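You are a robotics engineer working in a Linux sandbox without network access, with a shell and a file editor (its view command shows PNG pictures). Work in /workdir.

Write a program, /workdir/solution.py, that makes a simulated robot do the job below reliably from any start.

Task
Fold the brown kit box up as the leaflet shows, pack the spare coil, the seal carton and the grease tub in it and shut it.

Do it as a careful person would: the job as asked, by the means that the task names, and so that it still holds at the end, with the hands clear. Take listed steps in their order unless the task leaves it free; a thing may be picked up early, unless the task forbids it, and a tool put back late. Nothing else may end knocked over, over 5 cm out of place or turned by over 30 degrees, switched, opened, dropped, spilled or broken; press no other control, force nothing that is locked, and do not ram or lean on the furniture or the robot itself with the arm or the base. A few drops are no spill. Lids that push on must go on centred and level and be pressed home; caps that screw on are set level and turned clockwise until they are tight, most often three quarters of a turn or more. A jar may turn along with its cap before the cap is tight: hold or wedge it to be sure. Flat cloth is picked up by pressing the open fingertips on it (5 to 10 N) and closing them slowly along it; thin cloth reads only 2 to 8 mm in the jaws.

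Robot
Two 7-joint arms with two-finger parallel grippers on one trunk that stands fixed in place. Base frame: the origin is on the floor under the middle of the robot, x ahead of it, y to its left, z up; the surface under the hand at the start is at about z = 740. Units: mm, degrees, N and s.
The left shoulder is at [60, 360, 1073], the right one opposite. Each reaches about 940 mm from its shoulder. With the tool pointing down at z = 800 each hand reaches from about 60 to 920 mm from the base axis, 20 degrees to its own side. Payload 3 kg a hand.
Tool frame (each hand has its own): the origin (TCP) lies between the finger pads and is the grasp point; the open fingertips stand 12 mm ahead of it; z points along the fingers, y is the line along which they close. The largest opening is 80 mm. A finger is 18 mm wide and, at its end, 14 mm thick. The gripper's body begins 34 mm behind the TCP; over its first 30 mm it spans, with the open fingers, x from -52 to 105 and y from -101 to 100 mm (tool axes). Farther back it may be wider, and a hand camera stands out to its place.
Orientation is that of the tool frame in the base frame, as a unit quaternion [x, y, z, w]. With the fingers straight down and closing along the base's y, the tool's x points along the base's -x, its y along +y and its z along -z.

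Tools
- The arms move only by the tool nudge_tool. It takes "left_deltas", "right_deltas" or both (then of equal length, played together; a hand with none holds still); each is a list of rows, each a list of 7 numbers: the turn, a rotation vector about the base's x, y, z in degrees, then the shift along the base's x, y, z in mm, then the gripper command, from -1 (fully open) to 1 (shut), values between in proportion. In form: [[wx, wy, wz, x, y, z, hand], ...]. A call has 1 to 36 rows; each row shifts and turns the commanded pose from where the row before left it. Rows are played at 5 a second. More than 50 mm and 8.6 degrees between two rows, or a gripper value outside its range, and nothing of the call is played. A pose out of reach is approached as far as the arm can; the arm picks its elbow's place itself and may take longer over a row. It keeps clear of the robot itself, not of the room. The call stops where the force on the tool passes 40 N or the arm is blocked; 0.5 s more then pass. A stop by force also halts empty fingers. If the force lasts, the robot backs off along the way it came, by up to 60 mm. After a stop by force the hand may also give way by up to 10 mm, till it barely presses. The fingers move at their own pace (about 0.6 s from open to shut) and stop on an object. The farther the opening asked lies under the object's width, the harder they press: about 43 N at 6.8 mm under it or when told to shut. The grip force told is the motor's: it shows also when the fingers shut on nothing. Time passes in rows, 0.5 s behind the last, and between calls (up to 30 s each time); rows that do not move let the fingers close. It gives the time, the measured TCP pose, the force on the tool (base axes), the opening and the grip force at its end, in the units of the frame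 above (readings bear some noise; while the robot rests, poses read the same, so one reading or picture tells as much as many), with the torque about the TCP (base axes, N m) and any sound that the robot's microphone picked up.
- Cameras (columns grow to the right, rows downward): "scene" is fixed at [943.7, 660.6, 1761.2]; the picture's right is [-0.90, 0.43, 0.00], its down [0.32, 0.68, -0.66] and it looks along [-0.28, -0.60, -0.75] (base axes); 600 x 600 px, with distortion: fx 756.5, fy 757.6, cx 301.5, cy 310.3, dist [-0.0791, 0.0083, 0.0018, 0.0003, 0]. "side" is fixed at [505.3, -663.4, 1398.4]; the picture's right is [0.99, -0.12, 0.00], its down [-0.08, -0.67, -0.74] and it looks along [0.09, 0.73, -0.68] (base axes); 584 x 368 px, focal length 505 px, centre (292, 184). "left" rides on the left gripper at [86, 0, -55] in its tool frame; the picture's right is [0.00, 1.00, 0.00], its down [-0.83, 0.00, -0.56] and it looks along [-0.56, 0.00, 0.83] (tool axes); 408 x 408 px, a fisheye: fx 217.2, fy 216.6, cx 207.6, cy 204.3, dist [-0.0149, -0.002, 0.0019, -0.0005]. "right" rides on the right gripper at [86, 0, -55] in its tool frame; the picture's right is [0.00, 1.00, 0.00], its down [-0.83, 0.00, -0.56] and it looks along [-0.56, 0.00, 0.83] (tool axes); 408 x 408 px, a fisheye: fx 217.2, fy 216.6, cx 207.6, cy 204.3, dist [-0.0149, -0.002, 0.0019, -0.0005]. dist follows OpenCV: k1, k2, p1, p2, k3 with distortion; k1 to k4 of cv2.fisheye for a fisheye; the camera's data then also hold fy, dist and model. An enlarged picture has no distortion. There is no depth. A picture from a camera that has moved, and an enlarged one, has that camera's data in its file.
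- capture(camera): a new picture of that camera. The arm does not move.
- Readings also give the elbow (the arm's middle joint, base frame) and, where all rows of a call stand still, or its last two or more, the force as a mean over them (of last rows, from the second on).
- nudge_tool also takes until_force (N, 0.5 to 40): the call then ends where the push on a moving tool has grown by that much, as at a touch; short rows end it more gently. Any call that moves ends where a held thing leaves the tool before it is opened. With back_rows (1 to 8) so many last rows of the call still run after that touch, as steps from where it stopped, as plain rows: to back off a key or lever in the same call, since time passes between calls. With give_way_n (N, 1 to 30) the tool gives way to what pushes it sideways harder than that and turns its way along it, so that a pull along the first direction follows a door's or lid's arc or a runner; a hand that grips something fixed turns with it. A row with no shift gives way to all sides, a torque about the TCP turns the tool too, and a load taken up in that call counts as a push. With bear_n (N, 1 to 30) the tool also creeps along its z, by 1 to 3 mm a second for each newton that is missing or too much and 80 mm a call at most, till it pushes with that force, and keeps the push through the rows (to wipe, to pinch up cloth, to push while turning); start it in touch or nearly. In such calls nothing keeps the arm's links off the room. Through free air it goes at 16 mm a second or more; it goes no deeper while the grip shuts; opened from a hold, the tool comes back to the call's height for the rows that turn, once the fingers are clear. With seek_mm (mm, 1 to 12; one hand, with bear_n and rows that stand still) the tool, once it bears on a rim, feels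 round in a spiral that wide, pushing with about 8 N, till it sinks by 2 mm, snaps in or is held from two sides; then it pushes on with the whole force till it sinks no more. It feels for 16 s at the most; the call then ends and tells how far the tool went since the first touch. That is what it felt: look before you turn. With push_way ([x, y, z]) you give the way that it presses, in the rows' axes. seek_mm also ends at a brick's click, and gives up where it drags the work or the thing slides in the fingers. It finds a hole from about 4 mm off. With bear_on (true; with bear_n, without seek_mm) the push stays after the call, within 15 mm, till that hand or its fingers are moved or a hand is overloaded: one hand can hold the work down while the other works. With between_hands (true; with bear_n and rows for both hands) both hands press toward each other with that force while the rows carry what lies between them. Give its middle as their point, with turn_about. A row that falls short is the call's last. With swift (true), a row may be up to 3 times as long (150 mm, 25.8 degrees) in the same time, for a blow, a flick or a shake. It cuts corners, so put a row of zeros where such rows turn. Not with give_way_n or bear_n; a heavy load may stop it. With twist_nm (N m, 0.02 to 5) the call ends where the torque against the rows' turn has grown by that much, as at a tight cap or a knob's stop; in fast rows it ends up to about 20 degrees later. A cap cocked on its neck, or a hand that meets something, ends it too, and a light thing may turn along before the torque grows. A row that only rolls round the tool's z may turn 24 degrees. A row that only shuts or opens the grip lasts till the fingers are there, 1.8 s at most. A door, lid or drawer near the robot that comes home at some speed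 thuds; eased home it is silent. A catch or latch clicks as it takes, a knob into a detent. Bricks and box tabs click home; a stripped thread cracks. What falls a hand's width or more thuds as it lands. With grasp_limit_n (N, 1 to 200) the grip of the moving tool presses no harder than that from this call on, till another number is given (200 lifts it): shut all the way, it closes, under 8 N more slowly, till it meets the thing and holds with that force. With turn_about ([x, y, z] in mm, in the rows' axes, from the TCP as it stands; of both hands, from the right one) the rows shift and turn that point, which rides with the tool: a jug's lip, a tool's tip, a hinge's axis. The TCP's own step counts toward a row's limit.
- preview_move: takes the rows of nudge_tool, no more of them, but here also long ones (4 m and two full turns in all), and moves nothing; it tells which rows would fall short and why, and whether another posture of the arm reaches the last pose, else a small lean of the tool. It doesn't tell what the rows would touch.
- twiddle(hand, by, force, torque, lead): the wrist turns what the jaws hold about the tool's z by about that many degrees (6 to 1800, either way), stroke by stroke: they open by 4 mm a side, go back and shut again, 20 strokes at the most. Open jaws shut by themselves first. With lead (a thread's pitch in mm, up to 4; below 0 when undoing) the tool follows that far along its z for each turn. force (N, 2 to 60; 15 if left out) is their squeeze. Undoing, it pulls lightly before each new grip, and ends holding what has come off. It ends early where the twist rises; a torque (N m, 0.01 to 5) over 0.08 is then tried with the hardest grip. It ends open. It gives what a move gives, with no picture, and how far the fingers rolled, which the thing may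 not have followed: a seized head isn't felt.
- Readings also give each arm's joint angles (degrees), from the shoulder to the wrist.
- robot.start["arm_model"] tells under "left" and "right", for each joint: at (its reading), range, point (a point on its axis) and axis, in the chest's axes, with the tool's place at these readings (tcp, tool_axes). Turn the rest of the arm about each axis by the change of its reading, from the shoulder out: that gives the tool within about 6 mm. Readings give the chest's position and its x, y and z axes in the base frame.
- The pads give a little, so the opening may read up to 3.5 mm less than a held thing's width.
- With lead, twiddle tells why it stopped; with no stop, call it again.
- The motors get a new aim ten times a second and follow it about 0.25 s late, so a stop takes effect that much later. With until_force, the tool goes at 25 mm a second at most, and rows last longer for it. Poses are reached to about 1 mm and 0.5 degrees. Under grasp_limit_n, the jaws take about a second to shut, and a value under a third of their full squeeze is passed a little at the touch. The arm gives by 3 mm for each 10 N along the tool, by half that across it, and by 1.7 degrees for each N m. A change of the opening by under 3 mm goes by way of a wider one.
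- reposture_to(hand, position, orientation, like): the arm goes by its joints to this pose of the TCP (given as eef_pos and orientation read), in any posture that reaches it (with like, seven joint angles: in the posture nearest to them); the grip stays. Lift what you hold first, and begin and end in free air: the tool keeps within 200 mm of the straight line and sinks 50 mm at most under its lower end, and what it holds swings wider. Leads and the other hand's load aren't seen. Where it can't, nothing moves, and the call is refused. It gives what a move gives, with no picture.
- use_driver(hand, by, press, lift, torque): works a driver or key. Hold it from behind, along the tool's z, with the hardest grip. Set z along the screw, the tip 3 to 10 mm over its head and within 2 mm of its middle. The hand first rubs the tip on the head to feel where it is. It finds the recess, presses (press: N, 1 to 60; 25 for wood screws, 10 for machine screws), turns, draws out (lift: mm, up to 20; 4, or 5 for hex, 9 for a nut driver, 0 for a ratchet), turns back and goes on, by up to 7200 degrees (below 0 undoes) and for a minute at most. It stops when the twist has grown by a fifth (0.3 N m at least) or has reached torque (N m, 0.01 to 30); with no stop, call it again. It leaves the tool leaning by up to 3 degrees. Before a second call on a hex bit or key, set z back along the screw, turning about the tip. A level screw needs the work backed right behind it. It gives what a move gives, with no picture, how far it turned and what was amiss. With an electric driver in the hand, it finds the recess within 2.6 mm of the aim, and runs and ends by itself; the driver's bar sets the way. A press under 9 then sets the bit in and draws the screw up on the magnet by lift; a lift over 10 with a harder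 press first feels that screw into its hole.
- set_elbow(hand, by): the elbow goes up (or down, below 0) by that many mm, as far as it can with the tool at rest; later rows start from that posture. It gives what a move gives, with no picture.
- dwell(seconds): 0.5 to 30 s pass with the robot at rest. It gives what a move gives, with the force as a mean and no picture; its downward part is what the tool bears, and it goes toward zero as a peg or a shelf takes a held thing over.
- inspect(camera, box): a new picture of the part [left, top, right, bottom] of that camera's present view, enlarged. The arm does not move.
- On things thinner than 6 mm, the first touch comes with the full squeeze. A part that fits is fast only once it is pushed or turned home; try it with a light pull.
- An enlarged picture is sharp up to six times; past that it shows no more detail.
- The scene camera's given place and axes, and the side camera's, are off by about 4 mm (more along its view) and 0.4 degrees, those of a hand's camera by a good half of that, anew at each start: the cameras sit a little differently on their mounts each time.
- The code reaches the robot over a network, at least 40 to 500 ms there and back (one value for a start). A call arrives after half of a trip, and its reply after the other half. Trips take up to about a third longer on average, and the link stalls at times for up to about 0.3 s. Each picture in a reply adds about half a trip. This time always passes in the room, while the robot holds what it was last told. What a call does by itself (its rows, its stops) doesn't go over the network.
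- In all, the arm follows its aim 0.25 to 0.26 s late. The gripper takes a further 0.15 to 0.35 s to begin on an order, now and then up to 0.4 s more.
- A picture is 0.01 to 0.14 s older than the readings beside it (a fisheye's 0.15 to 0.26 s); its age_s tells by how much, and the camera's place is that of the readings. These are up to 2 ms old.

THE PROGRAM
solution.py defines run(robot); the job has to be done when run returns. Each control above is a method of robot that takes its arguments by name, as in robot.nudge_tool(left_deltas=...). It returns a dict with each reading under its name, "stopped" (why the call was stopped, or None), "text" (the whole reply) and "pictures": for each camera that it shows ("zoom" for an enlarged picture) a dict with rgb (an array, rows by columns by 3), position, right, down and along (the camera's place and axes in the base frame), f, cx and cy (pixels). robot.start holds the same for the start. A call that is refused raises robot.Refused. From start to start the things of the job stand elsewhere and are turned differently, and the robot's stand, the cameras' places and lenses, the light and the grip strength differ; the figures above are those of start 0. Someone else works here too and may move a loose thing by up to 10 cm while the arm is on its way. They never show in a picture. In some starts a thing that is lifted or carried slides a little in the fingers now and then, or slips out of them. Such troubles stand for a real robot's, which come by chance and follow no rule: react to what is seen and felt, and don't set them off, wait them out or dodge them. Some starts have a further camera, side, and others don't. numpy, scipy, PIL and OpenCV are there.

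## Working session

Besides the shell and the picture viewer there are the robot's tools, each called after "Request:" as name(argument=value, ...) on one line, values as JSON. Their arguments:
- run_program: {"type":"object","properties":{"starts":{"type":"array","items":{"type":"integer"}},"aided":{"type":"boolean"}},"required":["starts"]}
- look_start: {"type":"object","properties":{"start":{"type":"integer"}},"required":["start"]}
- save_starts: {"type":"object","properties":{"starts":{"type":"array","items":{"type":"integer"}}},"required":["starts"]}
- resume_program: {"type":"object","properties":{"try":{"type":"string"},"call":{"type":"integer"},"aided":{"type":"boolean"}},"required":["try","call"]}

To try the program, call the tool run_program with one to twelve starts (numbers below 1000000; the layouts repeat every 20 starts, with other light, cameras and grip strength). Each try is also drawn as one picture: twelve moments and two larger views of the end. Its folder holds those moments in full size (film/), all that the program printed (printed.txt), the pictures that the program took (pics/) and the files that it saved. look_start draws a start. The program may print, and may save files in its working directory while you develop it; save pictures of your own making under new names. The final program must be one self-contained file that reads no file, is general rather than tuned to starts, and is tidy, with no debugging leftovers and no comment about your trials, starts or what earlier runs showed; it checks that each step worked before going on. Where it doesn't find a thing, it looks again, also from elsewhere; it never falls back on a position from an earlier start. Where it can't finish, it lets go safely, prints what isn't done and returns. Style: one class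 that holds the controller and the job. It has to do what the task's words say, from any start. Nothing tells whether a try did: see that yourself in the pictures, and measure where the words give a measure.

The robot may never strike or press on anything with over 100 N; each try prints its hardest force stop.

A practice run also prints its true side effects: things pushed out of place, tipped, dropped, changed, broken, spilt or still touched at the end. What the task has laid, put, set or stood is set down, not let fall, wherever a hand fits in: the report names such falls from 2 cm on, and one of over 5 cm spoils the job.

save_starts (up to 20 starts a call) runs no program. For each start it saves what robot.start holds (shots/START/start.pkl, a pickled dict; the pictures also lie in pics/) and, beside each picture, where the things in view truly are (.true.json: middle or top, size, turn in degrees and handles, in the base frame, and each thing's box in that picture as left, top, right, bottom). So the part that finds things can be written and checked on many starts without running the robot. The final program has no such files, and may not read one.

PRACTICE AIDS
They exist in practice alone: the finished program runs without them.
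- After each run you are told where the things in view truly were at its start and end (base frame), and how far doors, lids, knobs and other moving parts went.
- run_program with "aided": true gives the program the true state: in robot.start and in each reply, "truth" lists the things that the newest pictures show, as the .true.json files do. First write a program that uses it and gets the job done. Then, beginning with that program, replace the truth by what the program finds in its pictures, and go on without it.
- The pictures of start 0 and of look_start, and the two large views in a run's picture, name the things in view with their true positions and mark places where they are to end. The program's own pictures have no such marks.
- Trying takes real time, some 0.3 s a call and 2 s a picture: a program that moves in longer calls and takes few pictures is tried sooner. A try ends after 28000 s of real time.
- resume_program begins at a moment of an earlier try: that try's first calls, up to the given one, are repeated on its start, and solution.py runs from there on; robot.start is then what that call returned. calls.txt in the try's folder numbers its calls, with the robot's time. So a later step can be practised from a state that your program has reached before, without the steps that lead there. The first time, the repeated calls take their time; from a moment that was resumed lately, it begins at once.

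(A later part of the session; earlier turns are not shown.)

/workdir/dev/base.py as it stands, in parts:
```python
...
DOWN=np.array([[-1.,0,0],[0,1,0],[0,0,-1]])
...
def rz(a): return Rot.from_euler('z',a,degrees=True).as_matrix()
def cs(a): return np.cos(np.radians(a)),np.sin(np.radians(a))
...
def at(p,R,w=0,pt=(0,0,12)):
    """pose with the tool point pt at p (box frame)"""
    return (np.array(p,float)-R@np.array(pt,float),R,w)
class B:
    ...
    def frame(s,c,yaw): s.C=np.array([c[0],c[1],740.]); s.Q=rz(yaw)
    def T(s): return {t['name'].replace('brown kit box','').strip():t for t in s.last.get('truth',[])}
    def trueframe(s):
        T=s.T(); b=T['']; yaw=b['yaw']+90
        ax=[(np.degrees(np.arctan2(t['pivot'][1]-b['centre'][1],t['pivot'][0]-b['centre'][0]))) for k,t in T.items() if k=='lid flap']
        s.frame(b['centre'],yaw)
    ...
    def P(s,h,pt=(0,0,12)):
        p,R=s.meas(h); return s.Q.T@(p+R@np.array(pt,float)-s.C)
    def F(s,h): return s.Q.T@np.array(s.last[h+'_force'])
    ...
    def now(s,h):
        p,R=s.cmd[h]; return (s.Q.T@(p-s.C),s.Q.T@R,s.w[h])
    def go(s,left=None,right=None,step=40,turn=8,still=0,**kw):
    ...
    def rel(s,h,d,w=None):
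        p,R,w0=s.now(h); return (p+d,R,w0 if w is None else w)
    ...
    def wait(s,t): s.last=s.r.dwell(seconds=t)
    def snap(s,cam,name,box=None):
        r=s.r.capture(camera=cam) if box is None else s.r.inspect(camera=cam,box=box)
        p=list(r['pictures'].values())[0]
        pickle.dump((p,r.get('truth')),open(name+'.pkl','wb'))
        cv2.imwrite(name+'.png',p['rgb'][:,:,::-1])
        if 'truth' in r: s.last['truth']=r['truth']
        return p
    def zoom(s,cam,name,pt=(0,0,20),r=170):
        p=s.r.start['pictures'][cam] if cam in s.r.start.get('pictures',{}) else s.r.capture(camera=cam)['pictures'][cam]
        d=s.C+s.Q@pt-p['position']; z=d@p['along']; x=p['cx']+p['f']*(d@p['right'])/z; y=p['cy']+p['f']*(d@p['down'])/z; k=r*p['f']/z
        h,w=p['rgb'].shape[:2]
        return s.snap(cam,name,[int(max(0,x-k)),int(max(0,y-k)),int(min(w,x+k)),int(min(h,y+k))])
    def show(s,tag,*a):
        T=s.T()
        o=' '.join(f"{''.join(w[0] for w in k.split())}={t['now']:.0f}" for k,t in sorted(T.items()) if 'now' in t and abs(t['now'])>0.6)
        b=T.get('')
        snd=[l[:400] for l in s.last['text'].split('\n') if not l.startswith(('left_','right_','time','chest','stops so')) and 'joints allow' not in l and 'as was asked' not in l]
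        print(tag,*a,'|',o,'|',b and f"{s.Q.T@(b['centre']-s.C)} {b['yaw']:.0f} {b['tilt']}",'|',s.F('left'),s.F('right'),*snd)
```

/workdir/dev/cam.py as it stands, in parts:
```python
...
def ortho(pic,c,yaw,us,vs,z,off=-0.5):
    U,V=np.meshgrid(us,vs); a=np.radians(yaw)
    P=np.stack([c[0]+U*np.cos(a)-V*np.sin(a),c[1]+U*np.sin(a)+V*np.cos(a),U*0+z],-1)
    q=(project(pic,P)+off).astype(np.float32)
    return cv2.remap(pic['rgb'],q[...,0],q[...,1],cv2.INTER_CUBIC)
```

```bash
cd /workdir; ls; ls dev; cat dev/base.py; cat dev/mk.sh dev/log.sh dev/cam.py dev/mont.py; ls runs | tail -5
```

```text
dev
pics
runs
shots
solution.py
start0
base.py
cam.py
e.py
log.sh
mk.sh
mont.py
import numpy as np, cv2, pickle
from scipy.spatial.transform import Rotation as Rot
np.set_printoptions(precision=1,suppress=True,linewidth=200)
DOWN=np.array([[-1.,0,0],[0,1,0],[0,0,-1]])
def rx(a): return Rot.from_euler('x',a,degrees=True).as_matrix()
def ry(a): return Rot.from_euler('y',a,degrees=True).as_matrix()
def rz(a): return Rot.from_euler('z',a,degrees=True).as_matrix()
def cs(a): return np.cos(np.radians(a)),np.sin(np.radians(a))
H=('left','right')
def at(p,R,w=0,pt=(0,0,12)):
    """pose with the tool point pt at p (box frame)"""
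    return (np.array(p,float)-R@np.array(pt,float),R,w)
class B:
    def __init__(s,robot):
        s.r=robot; s.last=robot.start; s.C=np.zeros(3); s.Q=np.eye(3); s.cmd={}; s.w={h:s.last[h+'_gripper_width'] if s.last[h+'_gripper_width']<78 else 80 for h in H}
        for h in H: s.sync(h)
    def frame(s,c,yaw): s.C=np.array([c[0],c[1],740.]); s.Q=rz(yaw)
    def T(s): return {t['name'].replace('brown kit box','').strip():t for t in s.last.get('truth',[])}
    def trueframe(s):
        T=s.T(); b=T['']; yaw=b['yaw']+90
        ax=[(np.degrees(np.arctan2(t['pivot'][1]-b['centre'][1],t['pivot'][0]-b['centre'][0]))) for k,t in T.items() if k=='lid flap']
        s.frame(b['centre'],yaw)
    def meas(s,h): return np.array(s.last[h+'_eef_pos']),Rot.from_quat(s.last[h+'_orientation']).as_matrix()
    def P(s,h,pt=(0,0,12)):
        p,R=s.meas(h); return s.Q.T@(p+R@np.array(pt,float)-s.C)
    def F(s,h): return s.Q.T@np.array(s.last[h+'_force'])
    def sync(s,h,k=1):
        p,R=s.meas(h); f=R.T@np.array(s.last[h+'_force'])
        if np.linalg.norm(f)>2.5: p=p-R@(f*[.15,.15,.3])
        if k<1:
            p0,R0=s.cmd[h]
            if np.linalg.norm(f)>2.5: return
            p=p0+k*(p-p0); R=Rot.from_rotvec(k*Rot.from_matrix(R@R0.T).as_rotvec()).as_matrix()@R0
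        s.cmd[h]=(p,R)
    def now(s,h):
        p,R=s.cmd[h]; return (s.Q.T@(p-s.C),s.Q.T@R,s.w[h])
    def go(s,left=None,right=None,step=40,turn=8,still=0,**kw):
        t={h:(v if isinstance(v,list) else [v]) for h,v in zip(H,(left,right)) if v is not None}
        rows={h:[] for h in t}; cur={h:(*s.cmd[h],s.w[h]) for h in t}; trail={h:[] for h in t}
        for k in range(max(map(len,t.values()))):
            D={}; n=1
            for h,v in t.items():
                p,R,w=v[min(k,len(v)-1)]; p=s.C+s.Q@p; R=s.Q@R; p0,R0,w0=cur[h]
                r=np.degrees(Rot.from_matrix(R@R0.T).as_rotvec()); D[h]=(r,p-p0,w0,w); cur[h]=(p,R,w)
                n=max(n,int(np.ceil(np.linalg.norm(r)/turn)),int(np.ceil(np.linalg.norm(p-p0)/step)))
            for h,(r,d,w0,w) in D.items():
                rows[h]+=[[*map(float,r/n),*map(float,d/n),float(1-w/40)] for i in range(n)]
        for h in t: rows[h]+=[[0]*6+[rows[h][-1][6]]]*still
        N=len(rows[h])
        for k in range(0,N,36):
            s.last=s.r.nudge_tool(**{h+'_deltas':rows[h][k:k+36] for h in t},**kw)
            if s.last['stopped'] or 'out of reach' in s.last['text']: break
        bad=s.last['stopped'] or 'out of reach' in s.last['text']
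        for h in t:
            s.w[h]=cur[h][2]
            if bad or 'bear_n' in kw or 'give_way_n' in kw: s.sync(h)
            else: s.cmd[h]=cur[h][:2]; s.sync(h,.6)
        if bad and 'as was asked' not in (s.last['stopped'] or ''): s.show('!!')
        return not bad
    def rel(s,h,d,w=None):
        p,R,w0=s.now(h); return (p+d,R,w0 if w is None else w)
    def bear(s,h,n,rows=4):
        s.go(**{h:s.now(h)},still=rows-1,bear_n=n,bear_on=True)
    def wait(s,t): s.last=s.r.dwell(seconds=t)
    def snap(s,cam,name,box=None):
        r=s.r.capture(camera=cam) if box is None else s.r.inspect(camera=cam,box=box)
        p=list(r['pictures'].values())[0]
        pickle.dump((p,r.get('truth')),open(name+'.pkl','wb'))
        cv2.imwrite(name+'.png',p['rgb'][:,:,::-1])
        if 'truth' in r: s.last['truth']=r['truth']
        return p
    def zoom(s,cam,name,pt=(0,0,20),r=170):
        p=s.r.start['pictures'][cam] if cam in s.r.start.get('pictures',{}) else s.r.capture(camera=cam)['pictures'][cam]
        d=s.C+s.Q@pt-p['position']; z=d@p['along']; x=p['cx']+p['f']*(d@p['right'])/z; y=p['cy']+p['f']*(d@p['down'])/z; k=r*p['f']/z
        h,w=p['rgb'].shape[:2]
        return s.snap(cam,name,[int(max(0,x-k)),int(max(0,y-k)),int(min(w,x+k)),int(min(h,y+k))])
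    def show(s,tag,*a):
        T=s.T()
        o=' '.join(f"{''.join(w[0] for w in k.split())}={t['now']:.0f}" for k,t in sorted(T.items()) if 'now' in t and abs(t['now'])>0.6)
        b=T.get('')
        snd=[l[:400] for l in s.last['text'].split('\n') if not l.startswith(('left_','right_','time','chest','stops so')) and 'joints allow' not in l and 'as was asked' not in l]
        print(tag,*a,'|',o,'|',b and f"{s.Q.T@(b['centre']-s.C)} {b['yaw']:.0f} {b['tilt']}",'|',s.F('left'),s.F('right'),*snd)
#!/bin/bash
# usage: mk.sh file ; builds solution.py from base + file, with console output diverted to log.txt
cd /workdir; cat dev/base.py "$@" > solution.py
cat >> solution.py <<'EOT'
_run=run
def run(robot):
    import contextlib
    with open('log.txt','w') as f, contextlib.redirect_stdout(f): _run(robot)
EOT
#!/bin/bash
cd /workdir/runs; d=$(ls | tail -1); echo $d; cut -c1-${1:-200} $d/log.txt
import numpy as np, cv2
def project(pic,P):
    d=np.asarray(P,float)-pic['position']
    x,y,z=d@pic['right'],d@pic['down'],d@pic['along']
    m=pic.get('model'); k=pic.get('dist')
    if m=='fisheye':
        r=np.hypot(x,y)+1e-9; t=np.arctan2(r,z)
        s=t*(1+k[0]*t**2+k[1]*t**4+k[2]*t**6+k[3]*t**8)/r
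        a,b=x*s,y*s
    else:
        a,b=x/z,y/z
        if k is not None:
            r2=a*a+b*b; s=1+k[0]*r2+k[1]*r2**2+k[4]*r2**3
            a,b=a*s+2*k[2]*a*b+k[3]*(r2+2*a*a),b*s+k[2]*(r2+2*b*b)+2*k[3]*a*b
    return np.stack([pic['f']*a+pic['cx'],pic.get('fy',pic['f'])*b+pic['cy']],-1)
def ortho(pic,c,yaw,us,vs,z,off=-0.5):
    U,V=np.meshgrid(us,vs); a=np.radians(yaw)
    P=np.stack([c[0]+U*np.cos(a)-V*np.sin(a),c[1]+U*np.sin(a)+V*np.cos(a),U*0+z],-1)
    q=(project(pic,P)+off).astype(np.float32)
    return cv2.remap(pic['rgb'],q[...,0],q[...,1],cv2.INTER_CUBIC)
import sys,glob
from PIL import Image, ImageDraw
import os
# usage: mont.py cols size files...
cols=int(sys.argv[1]); sz=int(sys.argv[2]); fs=sys.argv[3:]
rows=(len(fs)+cols-1)//cols
W=Image.new('RGB',(cols*sz,rows*sz))
for j,f in enumerate(fs):
    im=Image.open(f).convert('RGB'); k=sz/max(im.size); im=im.resize((int(im.width*k),int(im.height*k)),Image.LANCZOS)
    ImageDraw.Draw(im).text((3,3),os.path.basename(f)[:-4],fill=(255,0,0))
    W.paste(im,((j%cols)*sz,(j//cols)*sz))
W.save('/tmp/m.png')
016_start0
017_start0
018_start0
019_start0
020_start0
```

View /workdir/start0/pics/000_scene.png

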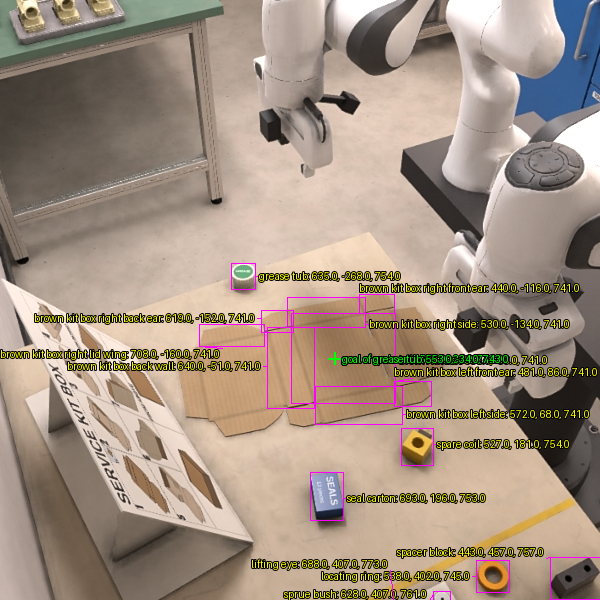

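```bash
cd /workdir; cat dev/e.py; ls runs/00[1-4]_start0 | head -80; ls pics | head
```

```text
import time
def run(robot):
    b=B(robot); b.frame([557,-32],-10.2); b.w={'left':0,'right':0}
    tip=(-9,0,12); R=rz(90)@DOWN
    A=lambda v,z,t=0: at((0,v,z),R,0,tip)
    def arc(a,r=34):
        c,s=cs(a); return A(-81.5-r*c-1.4*s,1.4+r*s-1.4*c)
    b.go(right=A(-135,30))
    b.go(right=A(-100,30),step=5)
    m=120
    for t in (0,0,0,0,10,10,30,30,60,120,240):
        b.go(right=[arc(a) for a in range(85,m+1,5)],step=5)
        t0=time.time()
        for k in range(0,t,30): b.wait(min(30,t-k))
        b.show('held',t,round(time.time()-t0,1))
        b.go(right=[arc(a) for a in range(m,55,-10)]+[A(-115,34)],step=8); b.show('rel')
    for k in range(3): b.wait(30); b.show('wait')
    for m in (85,70,55):
        pass
runs/002_start0:
calls.txt
film
film.png
pics
printed.txt
solution.py

runs/003_start0:
calls.txt
film
film.png
pics
printed.txt
solution.py

runs/004_start0:
calls.txt
film
film.png
leaf.pkl
leaf.png
leaf0.pkl
leaf0.png
leaf1.pkl
leaf1.png
leaf2.pkl
leaf2.png
pics
printed.txt
solution.py
top0.pkl
top0.png
top1.pkl
top1.png
top2.pkl
top2.png
top3.pkl
top3.png
topl0.pkl
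topl0.png
topl1.pkl
topl1.png
topl2.pkl
topl2.png
topl3.pkl
topl3.png
topr0.pkl
topr0.png
topr1.pkl
topr1.png
topr2.pkl
topr2.png
topr3.pkl
topr3.png
topz0.pkl
topz0.png
topz1.pkl
topz1.png
topz2.pkl
topz2.png
topz3.pkl
topz3.png
```

```bash
cd /workdir; python3 dev/mont.py 2 640 runs/004_start0/leaf.png runs/004_start0/leaf0.png runs/004_start0/leaf1.png runs/004_start0/leaf2.png
```

```text
(no output)
```

View /tmp/m.png

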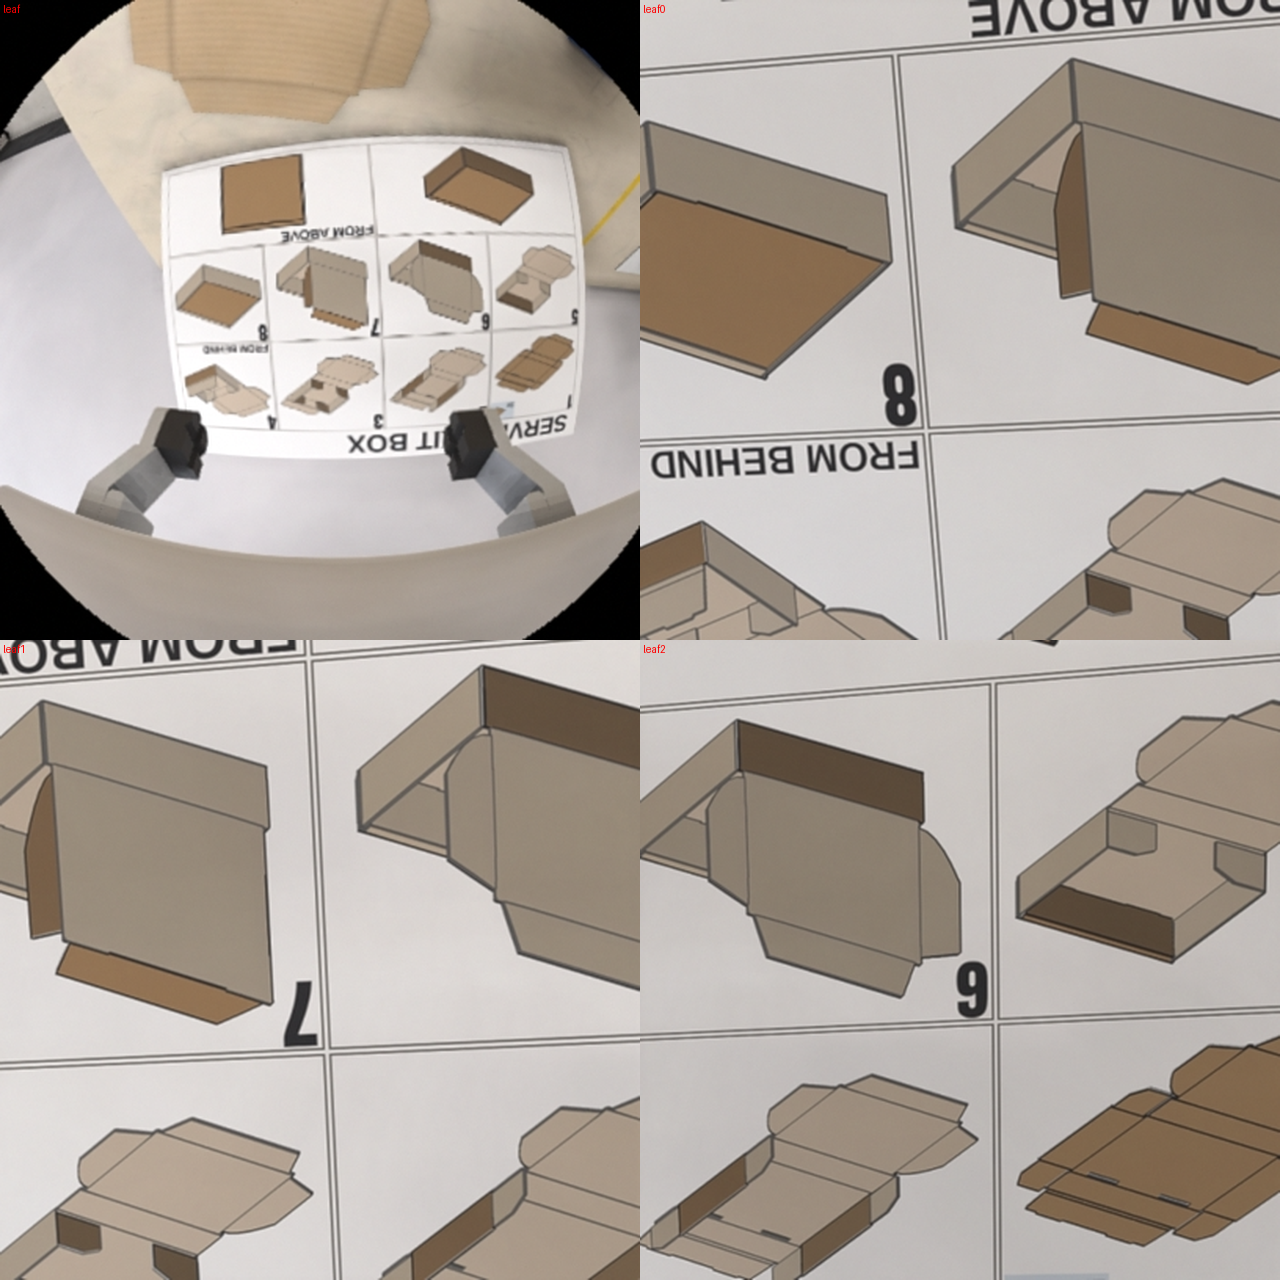

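```bash
cd /workdir; cat > dev/over.py <<'EOT'
import pickle,json,glob,sys,numpy as np,cv2
sys.path.insert(0,'dev')
from cam import *
ims=[]
for s in range(20):
    st=pickle.load(open(f'shots/{s}/start.pkl','rb'))
    pic=st['pictures']['scene']
    xs=np.arange(1100,150,-3.); ys=np.arange(480,-480,-3.)
    im=ortho(pic,(0,0),0,xs,ys,741).transpose(1,0,2).copy()
    for x in (300,500,700,900): cv2.line(im,(0,int((1100-x)/3)),(12,int((1100-x)/3)),(255,0,0),1)
    cv2.drawMarker(im,(160,int(600/3)),(255,0,0),0,8)
    cv2.putText(im,str(s),(15,15),0,.5,(255,0,0),2)
    ims.append(im)
W=np.vstack([np.hstack(ims[k:k+5]) for k in range(0,20,5)])
cv2.imwrite('/tmp/m.png',W[:,:,::-1])
EOT
python3 dev/over.py; python3 - <<'EOT'
import json
t=json.load(open('/workdir/shots/0/pics/000_scene.true.json'))
t=t if isinstance(t,list) else t.get('things',t)
for x in t:
    if x['name'] in('brown kit box','brown kit box lid flap','brown kit box inner wall','spare coil') or 'goal' in x['name']: print(x)
EOT
```

```text
{'name': 'brown kit box', 'centre': [551.0, -33.0, 741.0], 'size': [163.0, 138.0, 3.0], 'yaw': -101.0, 'tilt': 0, 'foot_top_z': [740.0, 743.0], 'box': [291, 313, 395, 403]}
{'name': 'spare coil', 'centre': [527.0, 181.0, 754.0], 'size': [36.0, 44.0, 28.0], 'yaw': 120.0, 'tilt': 0, 'foot_top_z': [740.0, 768.0], 'box': [401, 428, 433, 465]}
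```

View /tmp/m.png

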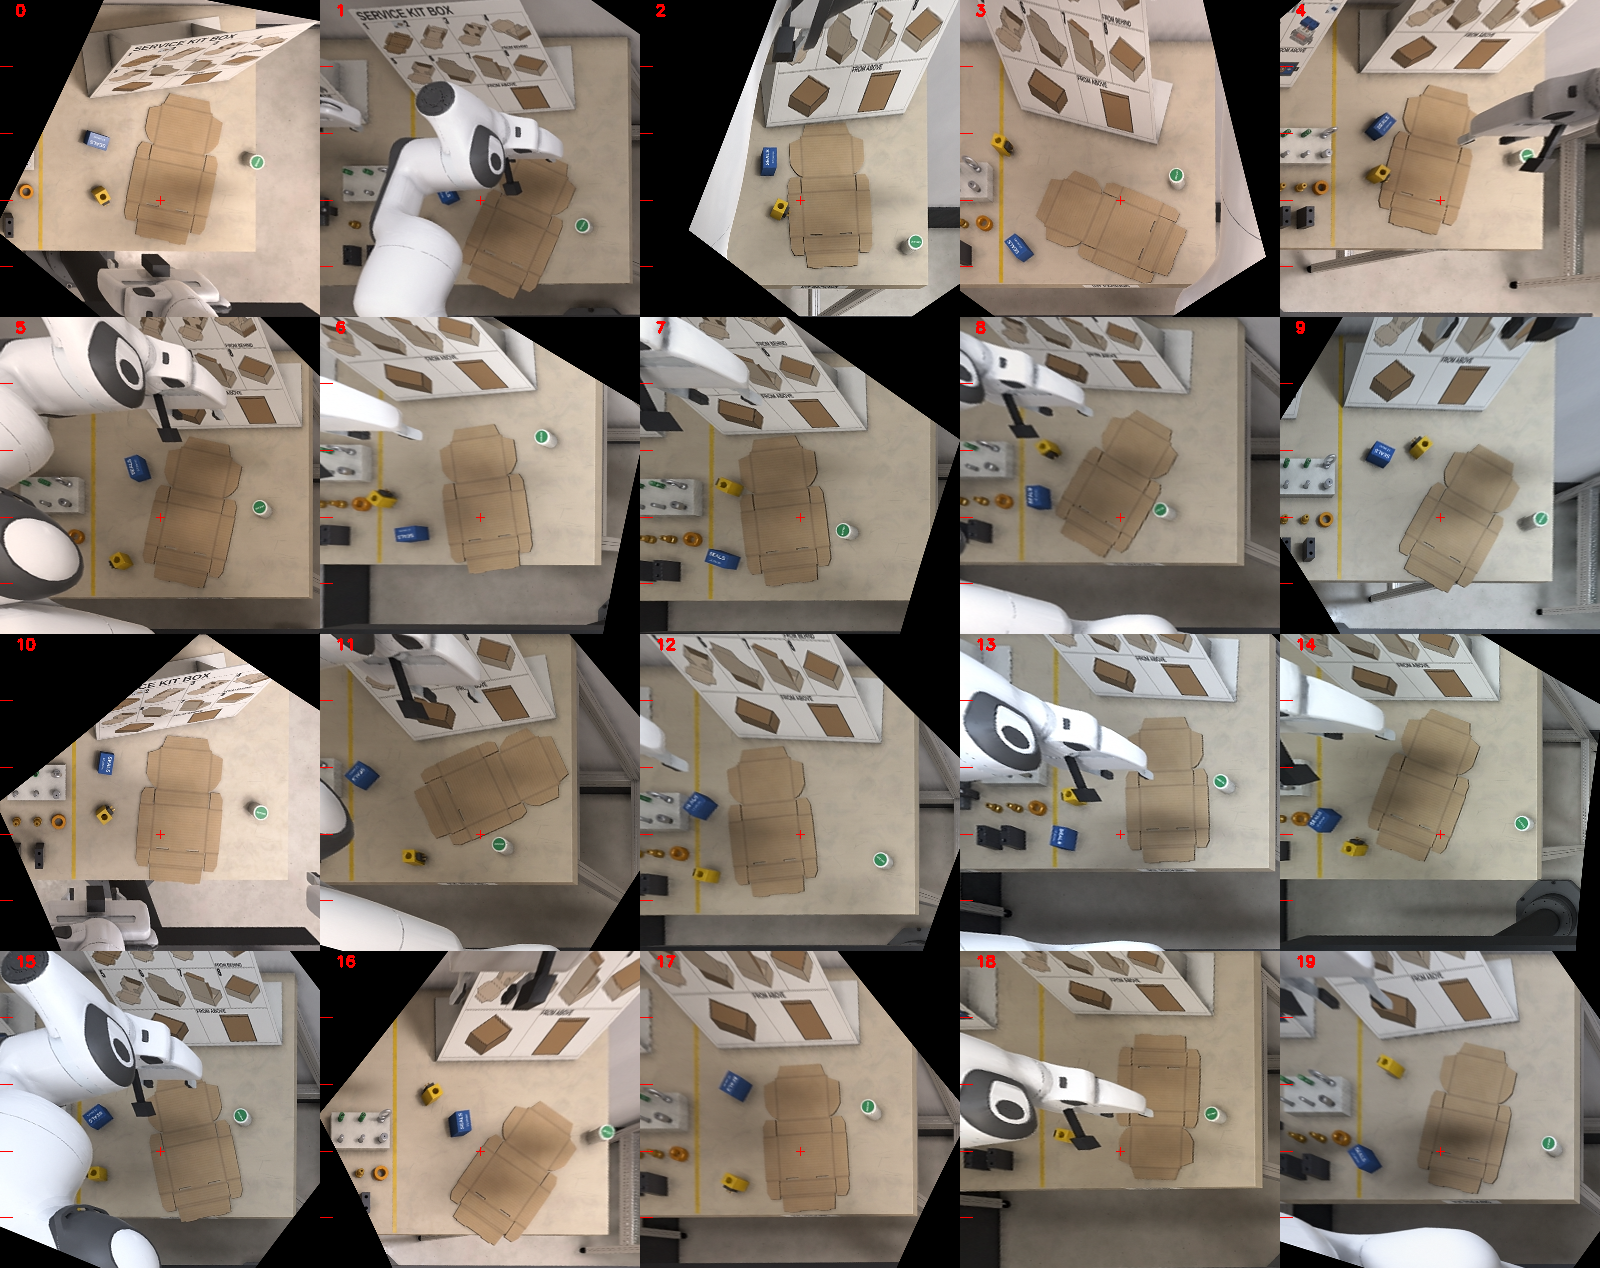

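```bash
cd /workdir; cat >> dev/base.py <<'EOT'

SG={'left':1,'right':-1}
OTHER={'left':'right','right':'left'}
def un(a): c,s=cs(a); return np.array([c,s,0.])
Z=np.array([0,0,1.])
def ori(cam,lean=0,way=0):
    """tool down, camera toward cam (deg), the hand leaning toward way"""
    return Rot.from_rotvec(np.radians(lean)*np.cross(Z,un(way))).as_matrix()@rz(cam+180)@DOWN
def split(h,R):
    ax=np.cross(Z,-R[:,2]); n=np.linalg.norm(ax); t=ax/(n+1e-12)*np.arctan2(n,-R[2,2])
    x=Rot.from_rotvec(-t).apply(R[:,0]); mid=-57*SG[h]
    return t,(np.degrees(np.arctan2(x[1],x[0]))+180-mid+180)%360-180+mid
def low(p,R,w=0):
    """pose whose lowest fingertip corner is at height p[2], the tip's middle over p[:2]"""
    d=abs(R[2,0])*9+abs(R[2,1])*(w/2+13)
    return at(np.array(p,float)+[0,0,d],R,w)
class J(B):
    def fix(s):
        s.snap('scene','tmp'); b=s.T()['']; yaw=b['yaw']+90; y0=np.degrees(np.arctan2(s.Q[1,0],s.Q[0,0]))
        s.frame(b['centre'],(yaw-y0+90)%180-90+y0)
    def path(s,h,pose,z=110):
        p0,R0,w0=s.now(h); p,R,w=pose
        t0,y0=split(h,s.Q@R0); t1,y1=split(h,s.Q@R)
        a=np.array([p0[0],p0[1],max(z,p0[2])]); b=np.array([p[0],p[1],max(z,p[2])])
        out=[(a,R0,w0)] if p0[2]<z-1 else []
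        n=int(max(abs(y1-y0)/7.5,np.linalg.norm(b-a)/42,np.degrees(np.linalg.norm(t1-t0))/3))+1
        for k in np.linspace(0,1,n+1)[1:]:
            out.append((a+k*(b-a),s.Q.T@Rot.from_rotvec(t0+k*(t1-t0)).as_matrix()@rz(y0+k*(y1-y0))@DOWN,w))
        return out+[pose]
    def travel(s,z=110,**kw): return s.go(**{h:s.path(h,p,z) for h,p in kw.items()},step=45,turn=8.5)
    def parkpose(s,h): return (s.Q.T@(np.array([450,300*SG[h],920.])-s.C),s.Q.T@ori(90*SG[h]),s.w[h])
    def park(s,*hs): s.travel(**{h:s.parkpose(h) for h in hs})
    def mv(s,h,pose,**kw): return s.go(**{h:pose},**kw)
    def press(s,h,n,depth=12):
        s.mv(h,s.rel(h,-depth*Z),step=2,until_force=3)
        for k in range(4):
            s.mv(h,s.now(h),still=1)
            f=s.F(h)[2]
            if f>n-2: break
            s.mv(h,s.rel(h,-(n-f)*.33*Z),step=3)
        return f
    def hold(s,h,uv,R,w,n=22):
        s.travel(**{h:low([*uv,9],R,w)}); return s.press(h,n)
    def up(s,h,z=100): 
        p,R,w=s.now(h); s.mv(h,[s.rel(h,10*Z),(np.array([p[0],p[1],max(z,p[2]+10)]),R,w)])
    def lift(s,h,c,way,L,to,cam,force=10,name=''):
        """friction lift of the panel hinged at c (uv), lying toward way, L long"""
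        o=un(way); c=np.array([*c,0.]); R=ori(cam); tip=(0,13*np.sign(-o@R[:,1]),12)
        A=lambda r,z: at(c+r*o+z*Z,R,0,tip)
        s.travel(**{h:A(L+8,6)})
        s.mv(h,A(L+8,-6),step=1.5,until_force=2); z0=s.P(h,tip)[2]
        s.mv(h,s.rel(h,-14*o),step=.8,until_force=3)
        for k in range(8):
            s.mv(h,s.now(h),still=1); f=s.F(h)@o
            if f>force-1: break
            s.mv(h,s.rel(h,-o*min(1.2,(force-f)*.17)))
        r0=(s.P(h,tip)-c)@o; s.show('edge',round(r0,1),round(z0,1),k)
        a=0
        for b in [x for x in (6,14,22,30,38,46,54,62,70,80,90) if x<to]+[to]:
            p,R,w=s.now(h); out=[]
            for t in np.linspace(a,b,4)[1:]:
                E=lambda t: o*(L*cs(t)[0]+1.4*cs(t)[1])+Z*L*cs(t)[1]
                out.append((p+E(t)-E(a)+o*np.clip((f-force)*.12,-.6,.6),R,w))
            s.mv(h,out,step=5,still=2); f=s.F(h)@o; a=b
            s.show('  lift',b)
    def peg(s,c,way,r,a,R):
        """closed fingers against the outer face of a panel at angle a"""
        o=un(way); co,si=cs(a)
        return at(np.array([*c,1.4])+o*(r*co+1.4*si+9)+Z*(r*si-1.4*co),R,0)
EOT
cat > dev/e.py <<'EOT'
def side(b,h):
    g=SG[h]; k=OTHER[h]
    b.hold(k,(0,-45*g),ori(-90*g,10,-90*g),50); b.show('hold')
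    b.lift(h,(0,81.5*g),90*g,43.5,50,180 if 0 else 0)
    b.mv(h,b.rel(h,[0,25*g,0]),step=5); b.show('rest')
    R=ori(90*g); c=(0,81.5*g)
    b.travel(z=40,**{h:at((0,145*g,8),R)})
    b.mv(h,[b.peg(c,90*g,43.5,a,R) for a in ()]+[at((0,(81.5+9+1.4+43.5*cs(a)[0])*g,max(4,43.5*cs(a)[1]-10)),R) for a in range(25,91,5)],step=4); b.show('90')
    R=ori(90*g,8,90*g)
    for m in (120,140,150):
        b.mv(h,[b.peg(c,90*g,34,a,R) for a in range(95 if m==120 else m-15,m+1,5)],step=4,still=2); b.show(m)
    b.wait(5)
    b.mv(h,[b.peg(c,90*g,34,a,R) for a in range(145,85,-10)]+[at((0,120*g,36),R)],step=8); b.show('rel')
    b.up(k); b.show('up')
def run(robot):
    b=J(robot); b.trueframe(); print(b.C,b.Q)
    b.park('left','right')
    b.hold('right',(50,0),ori(0+180),78,10); b.show('hold')
    C0,Q0=b.C.copy(),b.Q.copy(); p,R,w=b.now('right')
    b.frame([470,-20],0)
    b.mv('right',(p,R,w),step=8,turn=2); b.show('dragged')
    b.up('right'); b.fix(); b.show('fix'); print(b.C)
    b.park('right')
    side(b,'right'); b.fix()
    b.park('left','right')
    side(b,'left'); b.fix()
    b.park('left','right')
    b.zoom('scene','sides')
EOT
dev/mk.sh dev/e.py
```

```text
(no output)
```

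Request:
run_program(starts=[0], aided=true)

```text
start 0: the program ran to its end; ended at 189 s after 106 calls; force stops 0; side effects: none; picture: runs/021_start0/film.png
truly, at the start (base frame, mm): brown kit box middle [551.0, -33.0, 741.0], turned -101.0 degrees; spare coil middle [527.0, 181.0, 754.0], turned 120.0 degrees; brown kit box inside top [553.0, -34.0, 743.0], turned -101.0 degrees; seal carton middle [693.0, 196.0, 753.0], turned 73.0 degrees; grease tub middle [635.0, -268.0, 754.0], turned 151.0 degrees; brown kit box right side middle [530.0, -134.0, 741.0], turned to 0.0 degrees (shut 90.0, open 0.0); brown kit box right back ear middle [619.0, -152.0, 741.0], turned to 0.0 degrees (shut 90.0, open 0.0); brown kit box right front ear middle [440.0, -116.0, 741.0], turned to -0.0 degrees (shut 90.0, open 0.0); brown kit box right lid wing middle [708.0, -160.0, 741.0], turned to 0.0 degrees (shut 90.0, open 0.0); locating ring middle [538.0, 402.0, 745.0], turned 90.0 degrees; sprue bush middle [628.0, 407.0, 761.0], turned -90.0 degrees; brown kit box left front ear middle [481.0, 86.0, 741.0], turned to -0.0 degrees (shut 90.0, open 0.0); brown kit box back wall middle [640.0, -51.0, 741.0], turned to -0.0 degrees (shut 90.0, open 0.0); brown kit box left side middle [572.0, 68.0, 741.0], turned to 0.0 degrees (shut 90.0, open 0.0); spacer block middle [443.0, 457.0, 757.0], turned -90.0 degrees; lifting eye middle [688.0, 407.0, 773.0], turned -90.0 degrees
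truly, at the end (base frame, mm): brown kit box middle [483.0, -21.0, 741.0], turned -95.0 degrees; spare coil middle [527.0, 181.0, 754.0], turned 120.0 degrees; brown kit box inside top [484.0, -22.0, 743.0], turned -95.0 degrees; seal carton middle [693.0, 196.0, 753.0], turned 73.0 degrees; grease tub middle [635.0, -268.0, 754.0], turned 151.0 degrees; locating ring middle [538.0, 402.0, 745.0], turned 90.0 degrees; spacer block middle [443.0, 457.0, 757.0], turned -90.0 degrees; brown kit box right side middle [474.0, -124.0, 742.0], turned to 0.1 degrees (shut 90.0, open 0.0); core insert middle [538.0, 465.0, 751.0], turned -90.0 degrees; sprue bush middle [628.0, 407.0, 761.0], turned -90.0 degrees; brown kit box right front ear middle [381.0, -116.0, 742.0], turned to 0.0 degrees (shut 90.0, open 0.0); brown kit box right back ear middle [564.0, -132.0, 742.0], turned to 0.1 degrees (shut 90.0, open 0.0); brown kit box left front ear middle [399.0, 89.0, 742.0], turned to 0.0 degrees (shut 90.0, open 0.0); spacer block middle [443.0, 527.0, 757.0], turned -90.0 degrees; brown kit box left side middle [491.0, 81.0, 742.0], turned to 0.1 degrees (shut 90.0, open 0.0); guide pillar middle [628.0, 467.0, 761.0], turned -90.0 degrees
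truly, parts that move: brown kit box right side turns from 90 (shut) to 0 (open) degrees: 0 at the start, 0 to 0.2 on the way, 0.1 at the end; brown kit box right back ear turns from 90 (shut) to 0 (open) degrees: 0 at the start, 0 to 0.2 on the way, 0.1 at the end; brown kit box right front ear turns from 90 (shut) to 0 (open) degrees: -0 at the start, -0 to -0 on the way, 0 at the end; brown kit box right lid wing turns from 90 (shut) to 0 (open) degrees: 0 at the start, 0 to 0.1 on the way, 0.1 at the end; brown kit box left front ear turns from 90 (shut) to 0 (open) degrees: -0 at the start, -0 to -0 on the way, 0 at the end; brown kit box back wall turns from 90 (shut) to 0 (open) degrees: -0 at the start, -0 to 0.1 on the way, 0 at the end; brown kit box left side turns from 90 (shut) to 0 (open) degrees: 0 at the start, 0 to 0.2 on the way, 0.1 at the end; brown kit box left back ear turns from 90 (shut) to 0 (open) degrees: 0 at the start, 0 to 0.2 on the way, 0.1 at the end
```

```bash
cd /workdir; dev/log.sh 220
```

```text
021_start0
[551. -33. 740.] [[ 1.   0.2  0. ]
 [-0.2  1.  -0. ]
 [-0.   0.   1. ]]
hold |  | [2.9 0.6 1. ] -101 0 | [ 0.5 -0.3 -0.3] [-2.6 -2.8 10. ]
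dragged |  | [11.  0.  1.] -95 0 | [-0.4 -0.7  0.3] [ 5.5 -1.8 12.3]
fix |  | [0. 0. 1.] -95 0 | [ 0.1  0.4 -0.8] [ 0.6 -0.   0.5]
[480. -20. 740.]
hold |  | [ 0.1 -1.   1. ] -95 0 | [-4.  2. 21.] [-0.8  0.   1. ]
edge 42.8 0.4 7 |  | [0. 0. 2.] -95 0 | [-0.2 -0.6 -1.1] [-0.5 -2.   2.3]
  lift 6 |  | [0.8 2.1 1. ] -95 0 | [-0.7  0.2 -0.3] [-0.2  0.1 -0.3]
  lift 14 |  | [0.8 2.1 1. ] -95 0 | [-0.5  0.6  0.9] [0.3 0.4 0.6]
  lift 22 |  | [0.8 2.1 1. ] -95 0 | [-0.7  0.   0.3] [-0.3  0.4  0.3]
  lift 30 |  | [0.8 2.1 1. ] -95 0 | [0.4 0.1 0.7] [ 0.2  0.3 -0.7]
  lift 38 |  | [0.8 2.1 1. ] -95 0 | [-0.6  0.1 -0.2] [-0.5 -0.5 -0.4]
  lift 46 |  | [0.8 2.1 1. ] -95 0 | [-0.2 -0.   0.7] [ 0.3  0.  -0.3]
  lift 50 |  | [0.8 2.1 1. ] -95 0 | [-0.8  0.6 -0.3] [-0.2  0.3  0.4]
rest |  | [0.8 2.1 1. ] -95 0 | [ 0.4  0.7 -0.7] [-0.4 -0.1 -0.1]
90 |  | [0.9 1.1 2. ] -95 0 | [ 0.2 -0.4  0.8] [0.2 0.7 0.8]
120 |  | [0.9 1.1 1. ] -95 0 | [ 0.4 -0.2  0.3] [-0.3  0.2 -0.9]
140 |  | [0.9 1.1 1. ] -95 0 | [-0.8 -1.1  1.1] [-1.   0.5 -0.8]
150 |  | [0.9 1.1 1. ] -95 0 | [0.4 0.2 0.1] [-0.8  0.4  0.2]
rel |  | [0.9 1.1 1. ] -95 0 | [-0.2 -0.2 -0.4] [ 0.2 -0.8  0.7]
up |  | [0.9 1.1 1. ] -95 0 | [0.3 0.5 0.3] [1.3 0.  0.7]
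hold |  | [0.9 1.1 1. ] -95 0 | [ 0.4  0.4 -0.2] [-3.7 -5.2 23.8]
edge 41.3 0.6 7 |  | [ 1.2 -1.9  2. ] -95 0 | [-0.6  0.1  0.1] [-0.8  0.1 -0.1]
  lift 6 |  | [ 1.3 -2.9  2. ] -95 0 | [ 0.2 -0.5  0. ] [-0.4  0.2 -0.7]
  lift 14 |  | [ 1.3 -2.9  2. ] -95 0 | [-0.3 -0.2  1.4] [-0.3  0.4  0.3]
  lift 22 |  | [ 1.3 -2.9  2. ] -95 0 | [0.2 0.5 0.4] [-1.  -0.5 -0.3]
  lift 30 |  | [ 1.3 -2.9  1. ] -95 0 | [-0.  -0.7  0.2] [-0.   0.3  0.2]
  lift 38 |  | [ 1.3 -2.9  1. ] -95 0 | [0.6 0.2 0. ] [0.7 0.1 1.5]
  lift 46 |  | [ 1.3 -2.9  1. ] -95 0 | [0.3 0.5 0.1] [-0.7 -0.2  0.6]
  lift 50 |  | [ 1.3 -2.9  1. ] -95 0 | [0.4 0.3 0.2] [ 0.6 -0.3  0.6]
rest |  | [ 1.3 -2.9  1. ] -95 0 | [0.  0.8 0.4] [0.4 0.3 1. ]
90 |  | [ 1.3 -2.9  1. ] -95 0 | [0.3 0.2 0.3] [-1.3  0.4  0.6]
120 |  | [ 1.3 -2.9  1. ] -95 0 | [-0.2 -0.5 -0.2] [ 0.  -0.2  0.3]
140 |  | [ 2.2 -1.8  2. ] -95 0 | [ 0.1 -0.6 -0.4] [-0.   0.3 -0.6]
150 |  | [ 2.2 -1.8  1. ] -95 0 | [0.1 0.4 0.6] [0.5 0.9 0.2]
rel |  | [ 2.2 -1.8  2. ] -95 0 | [-0.2 -0.2 -0.1] [-0.6 -0.2  0.4]
up |  | [ 2.2 -1.8  1. ] -95 0 | [ 0.1 -0.5 -0.3] [ 0.3 -0.7  0.2]
```

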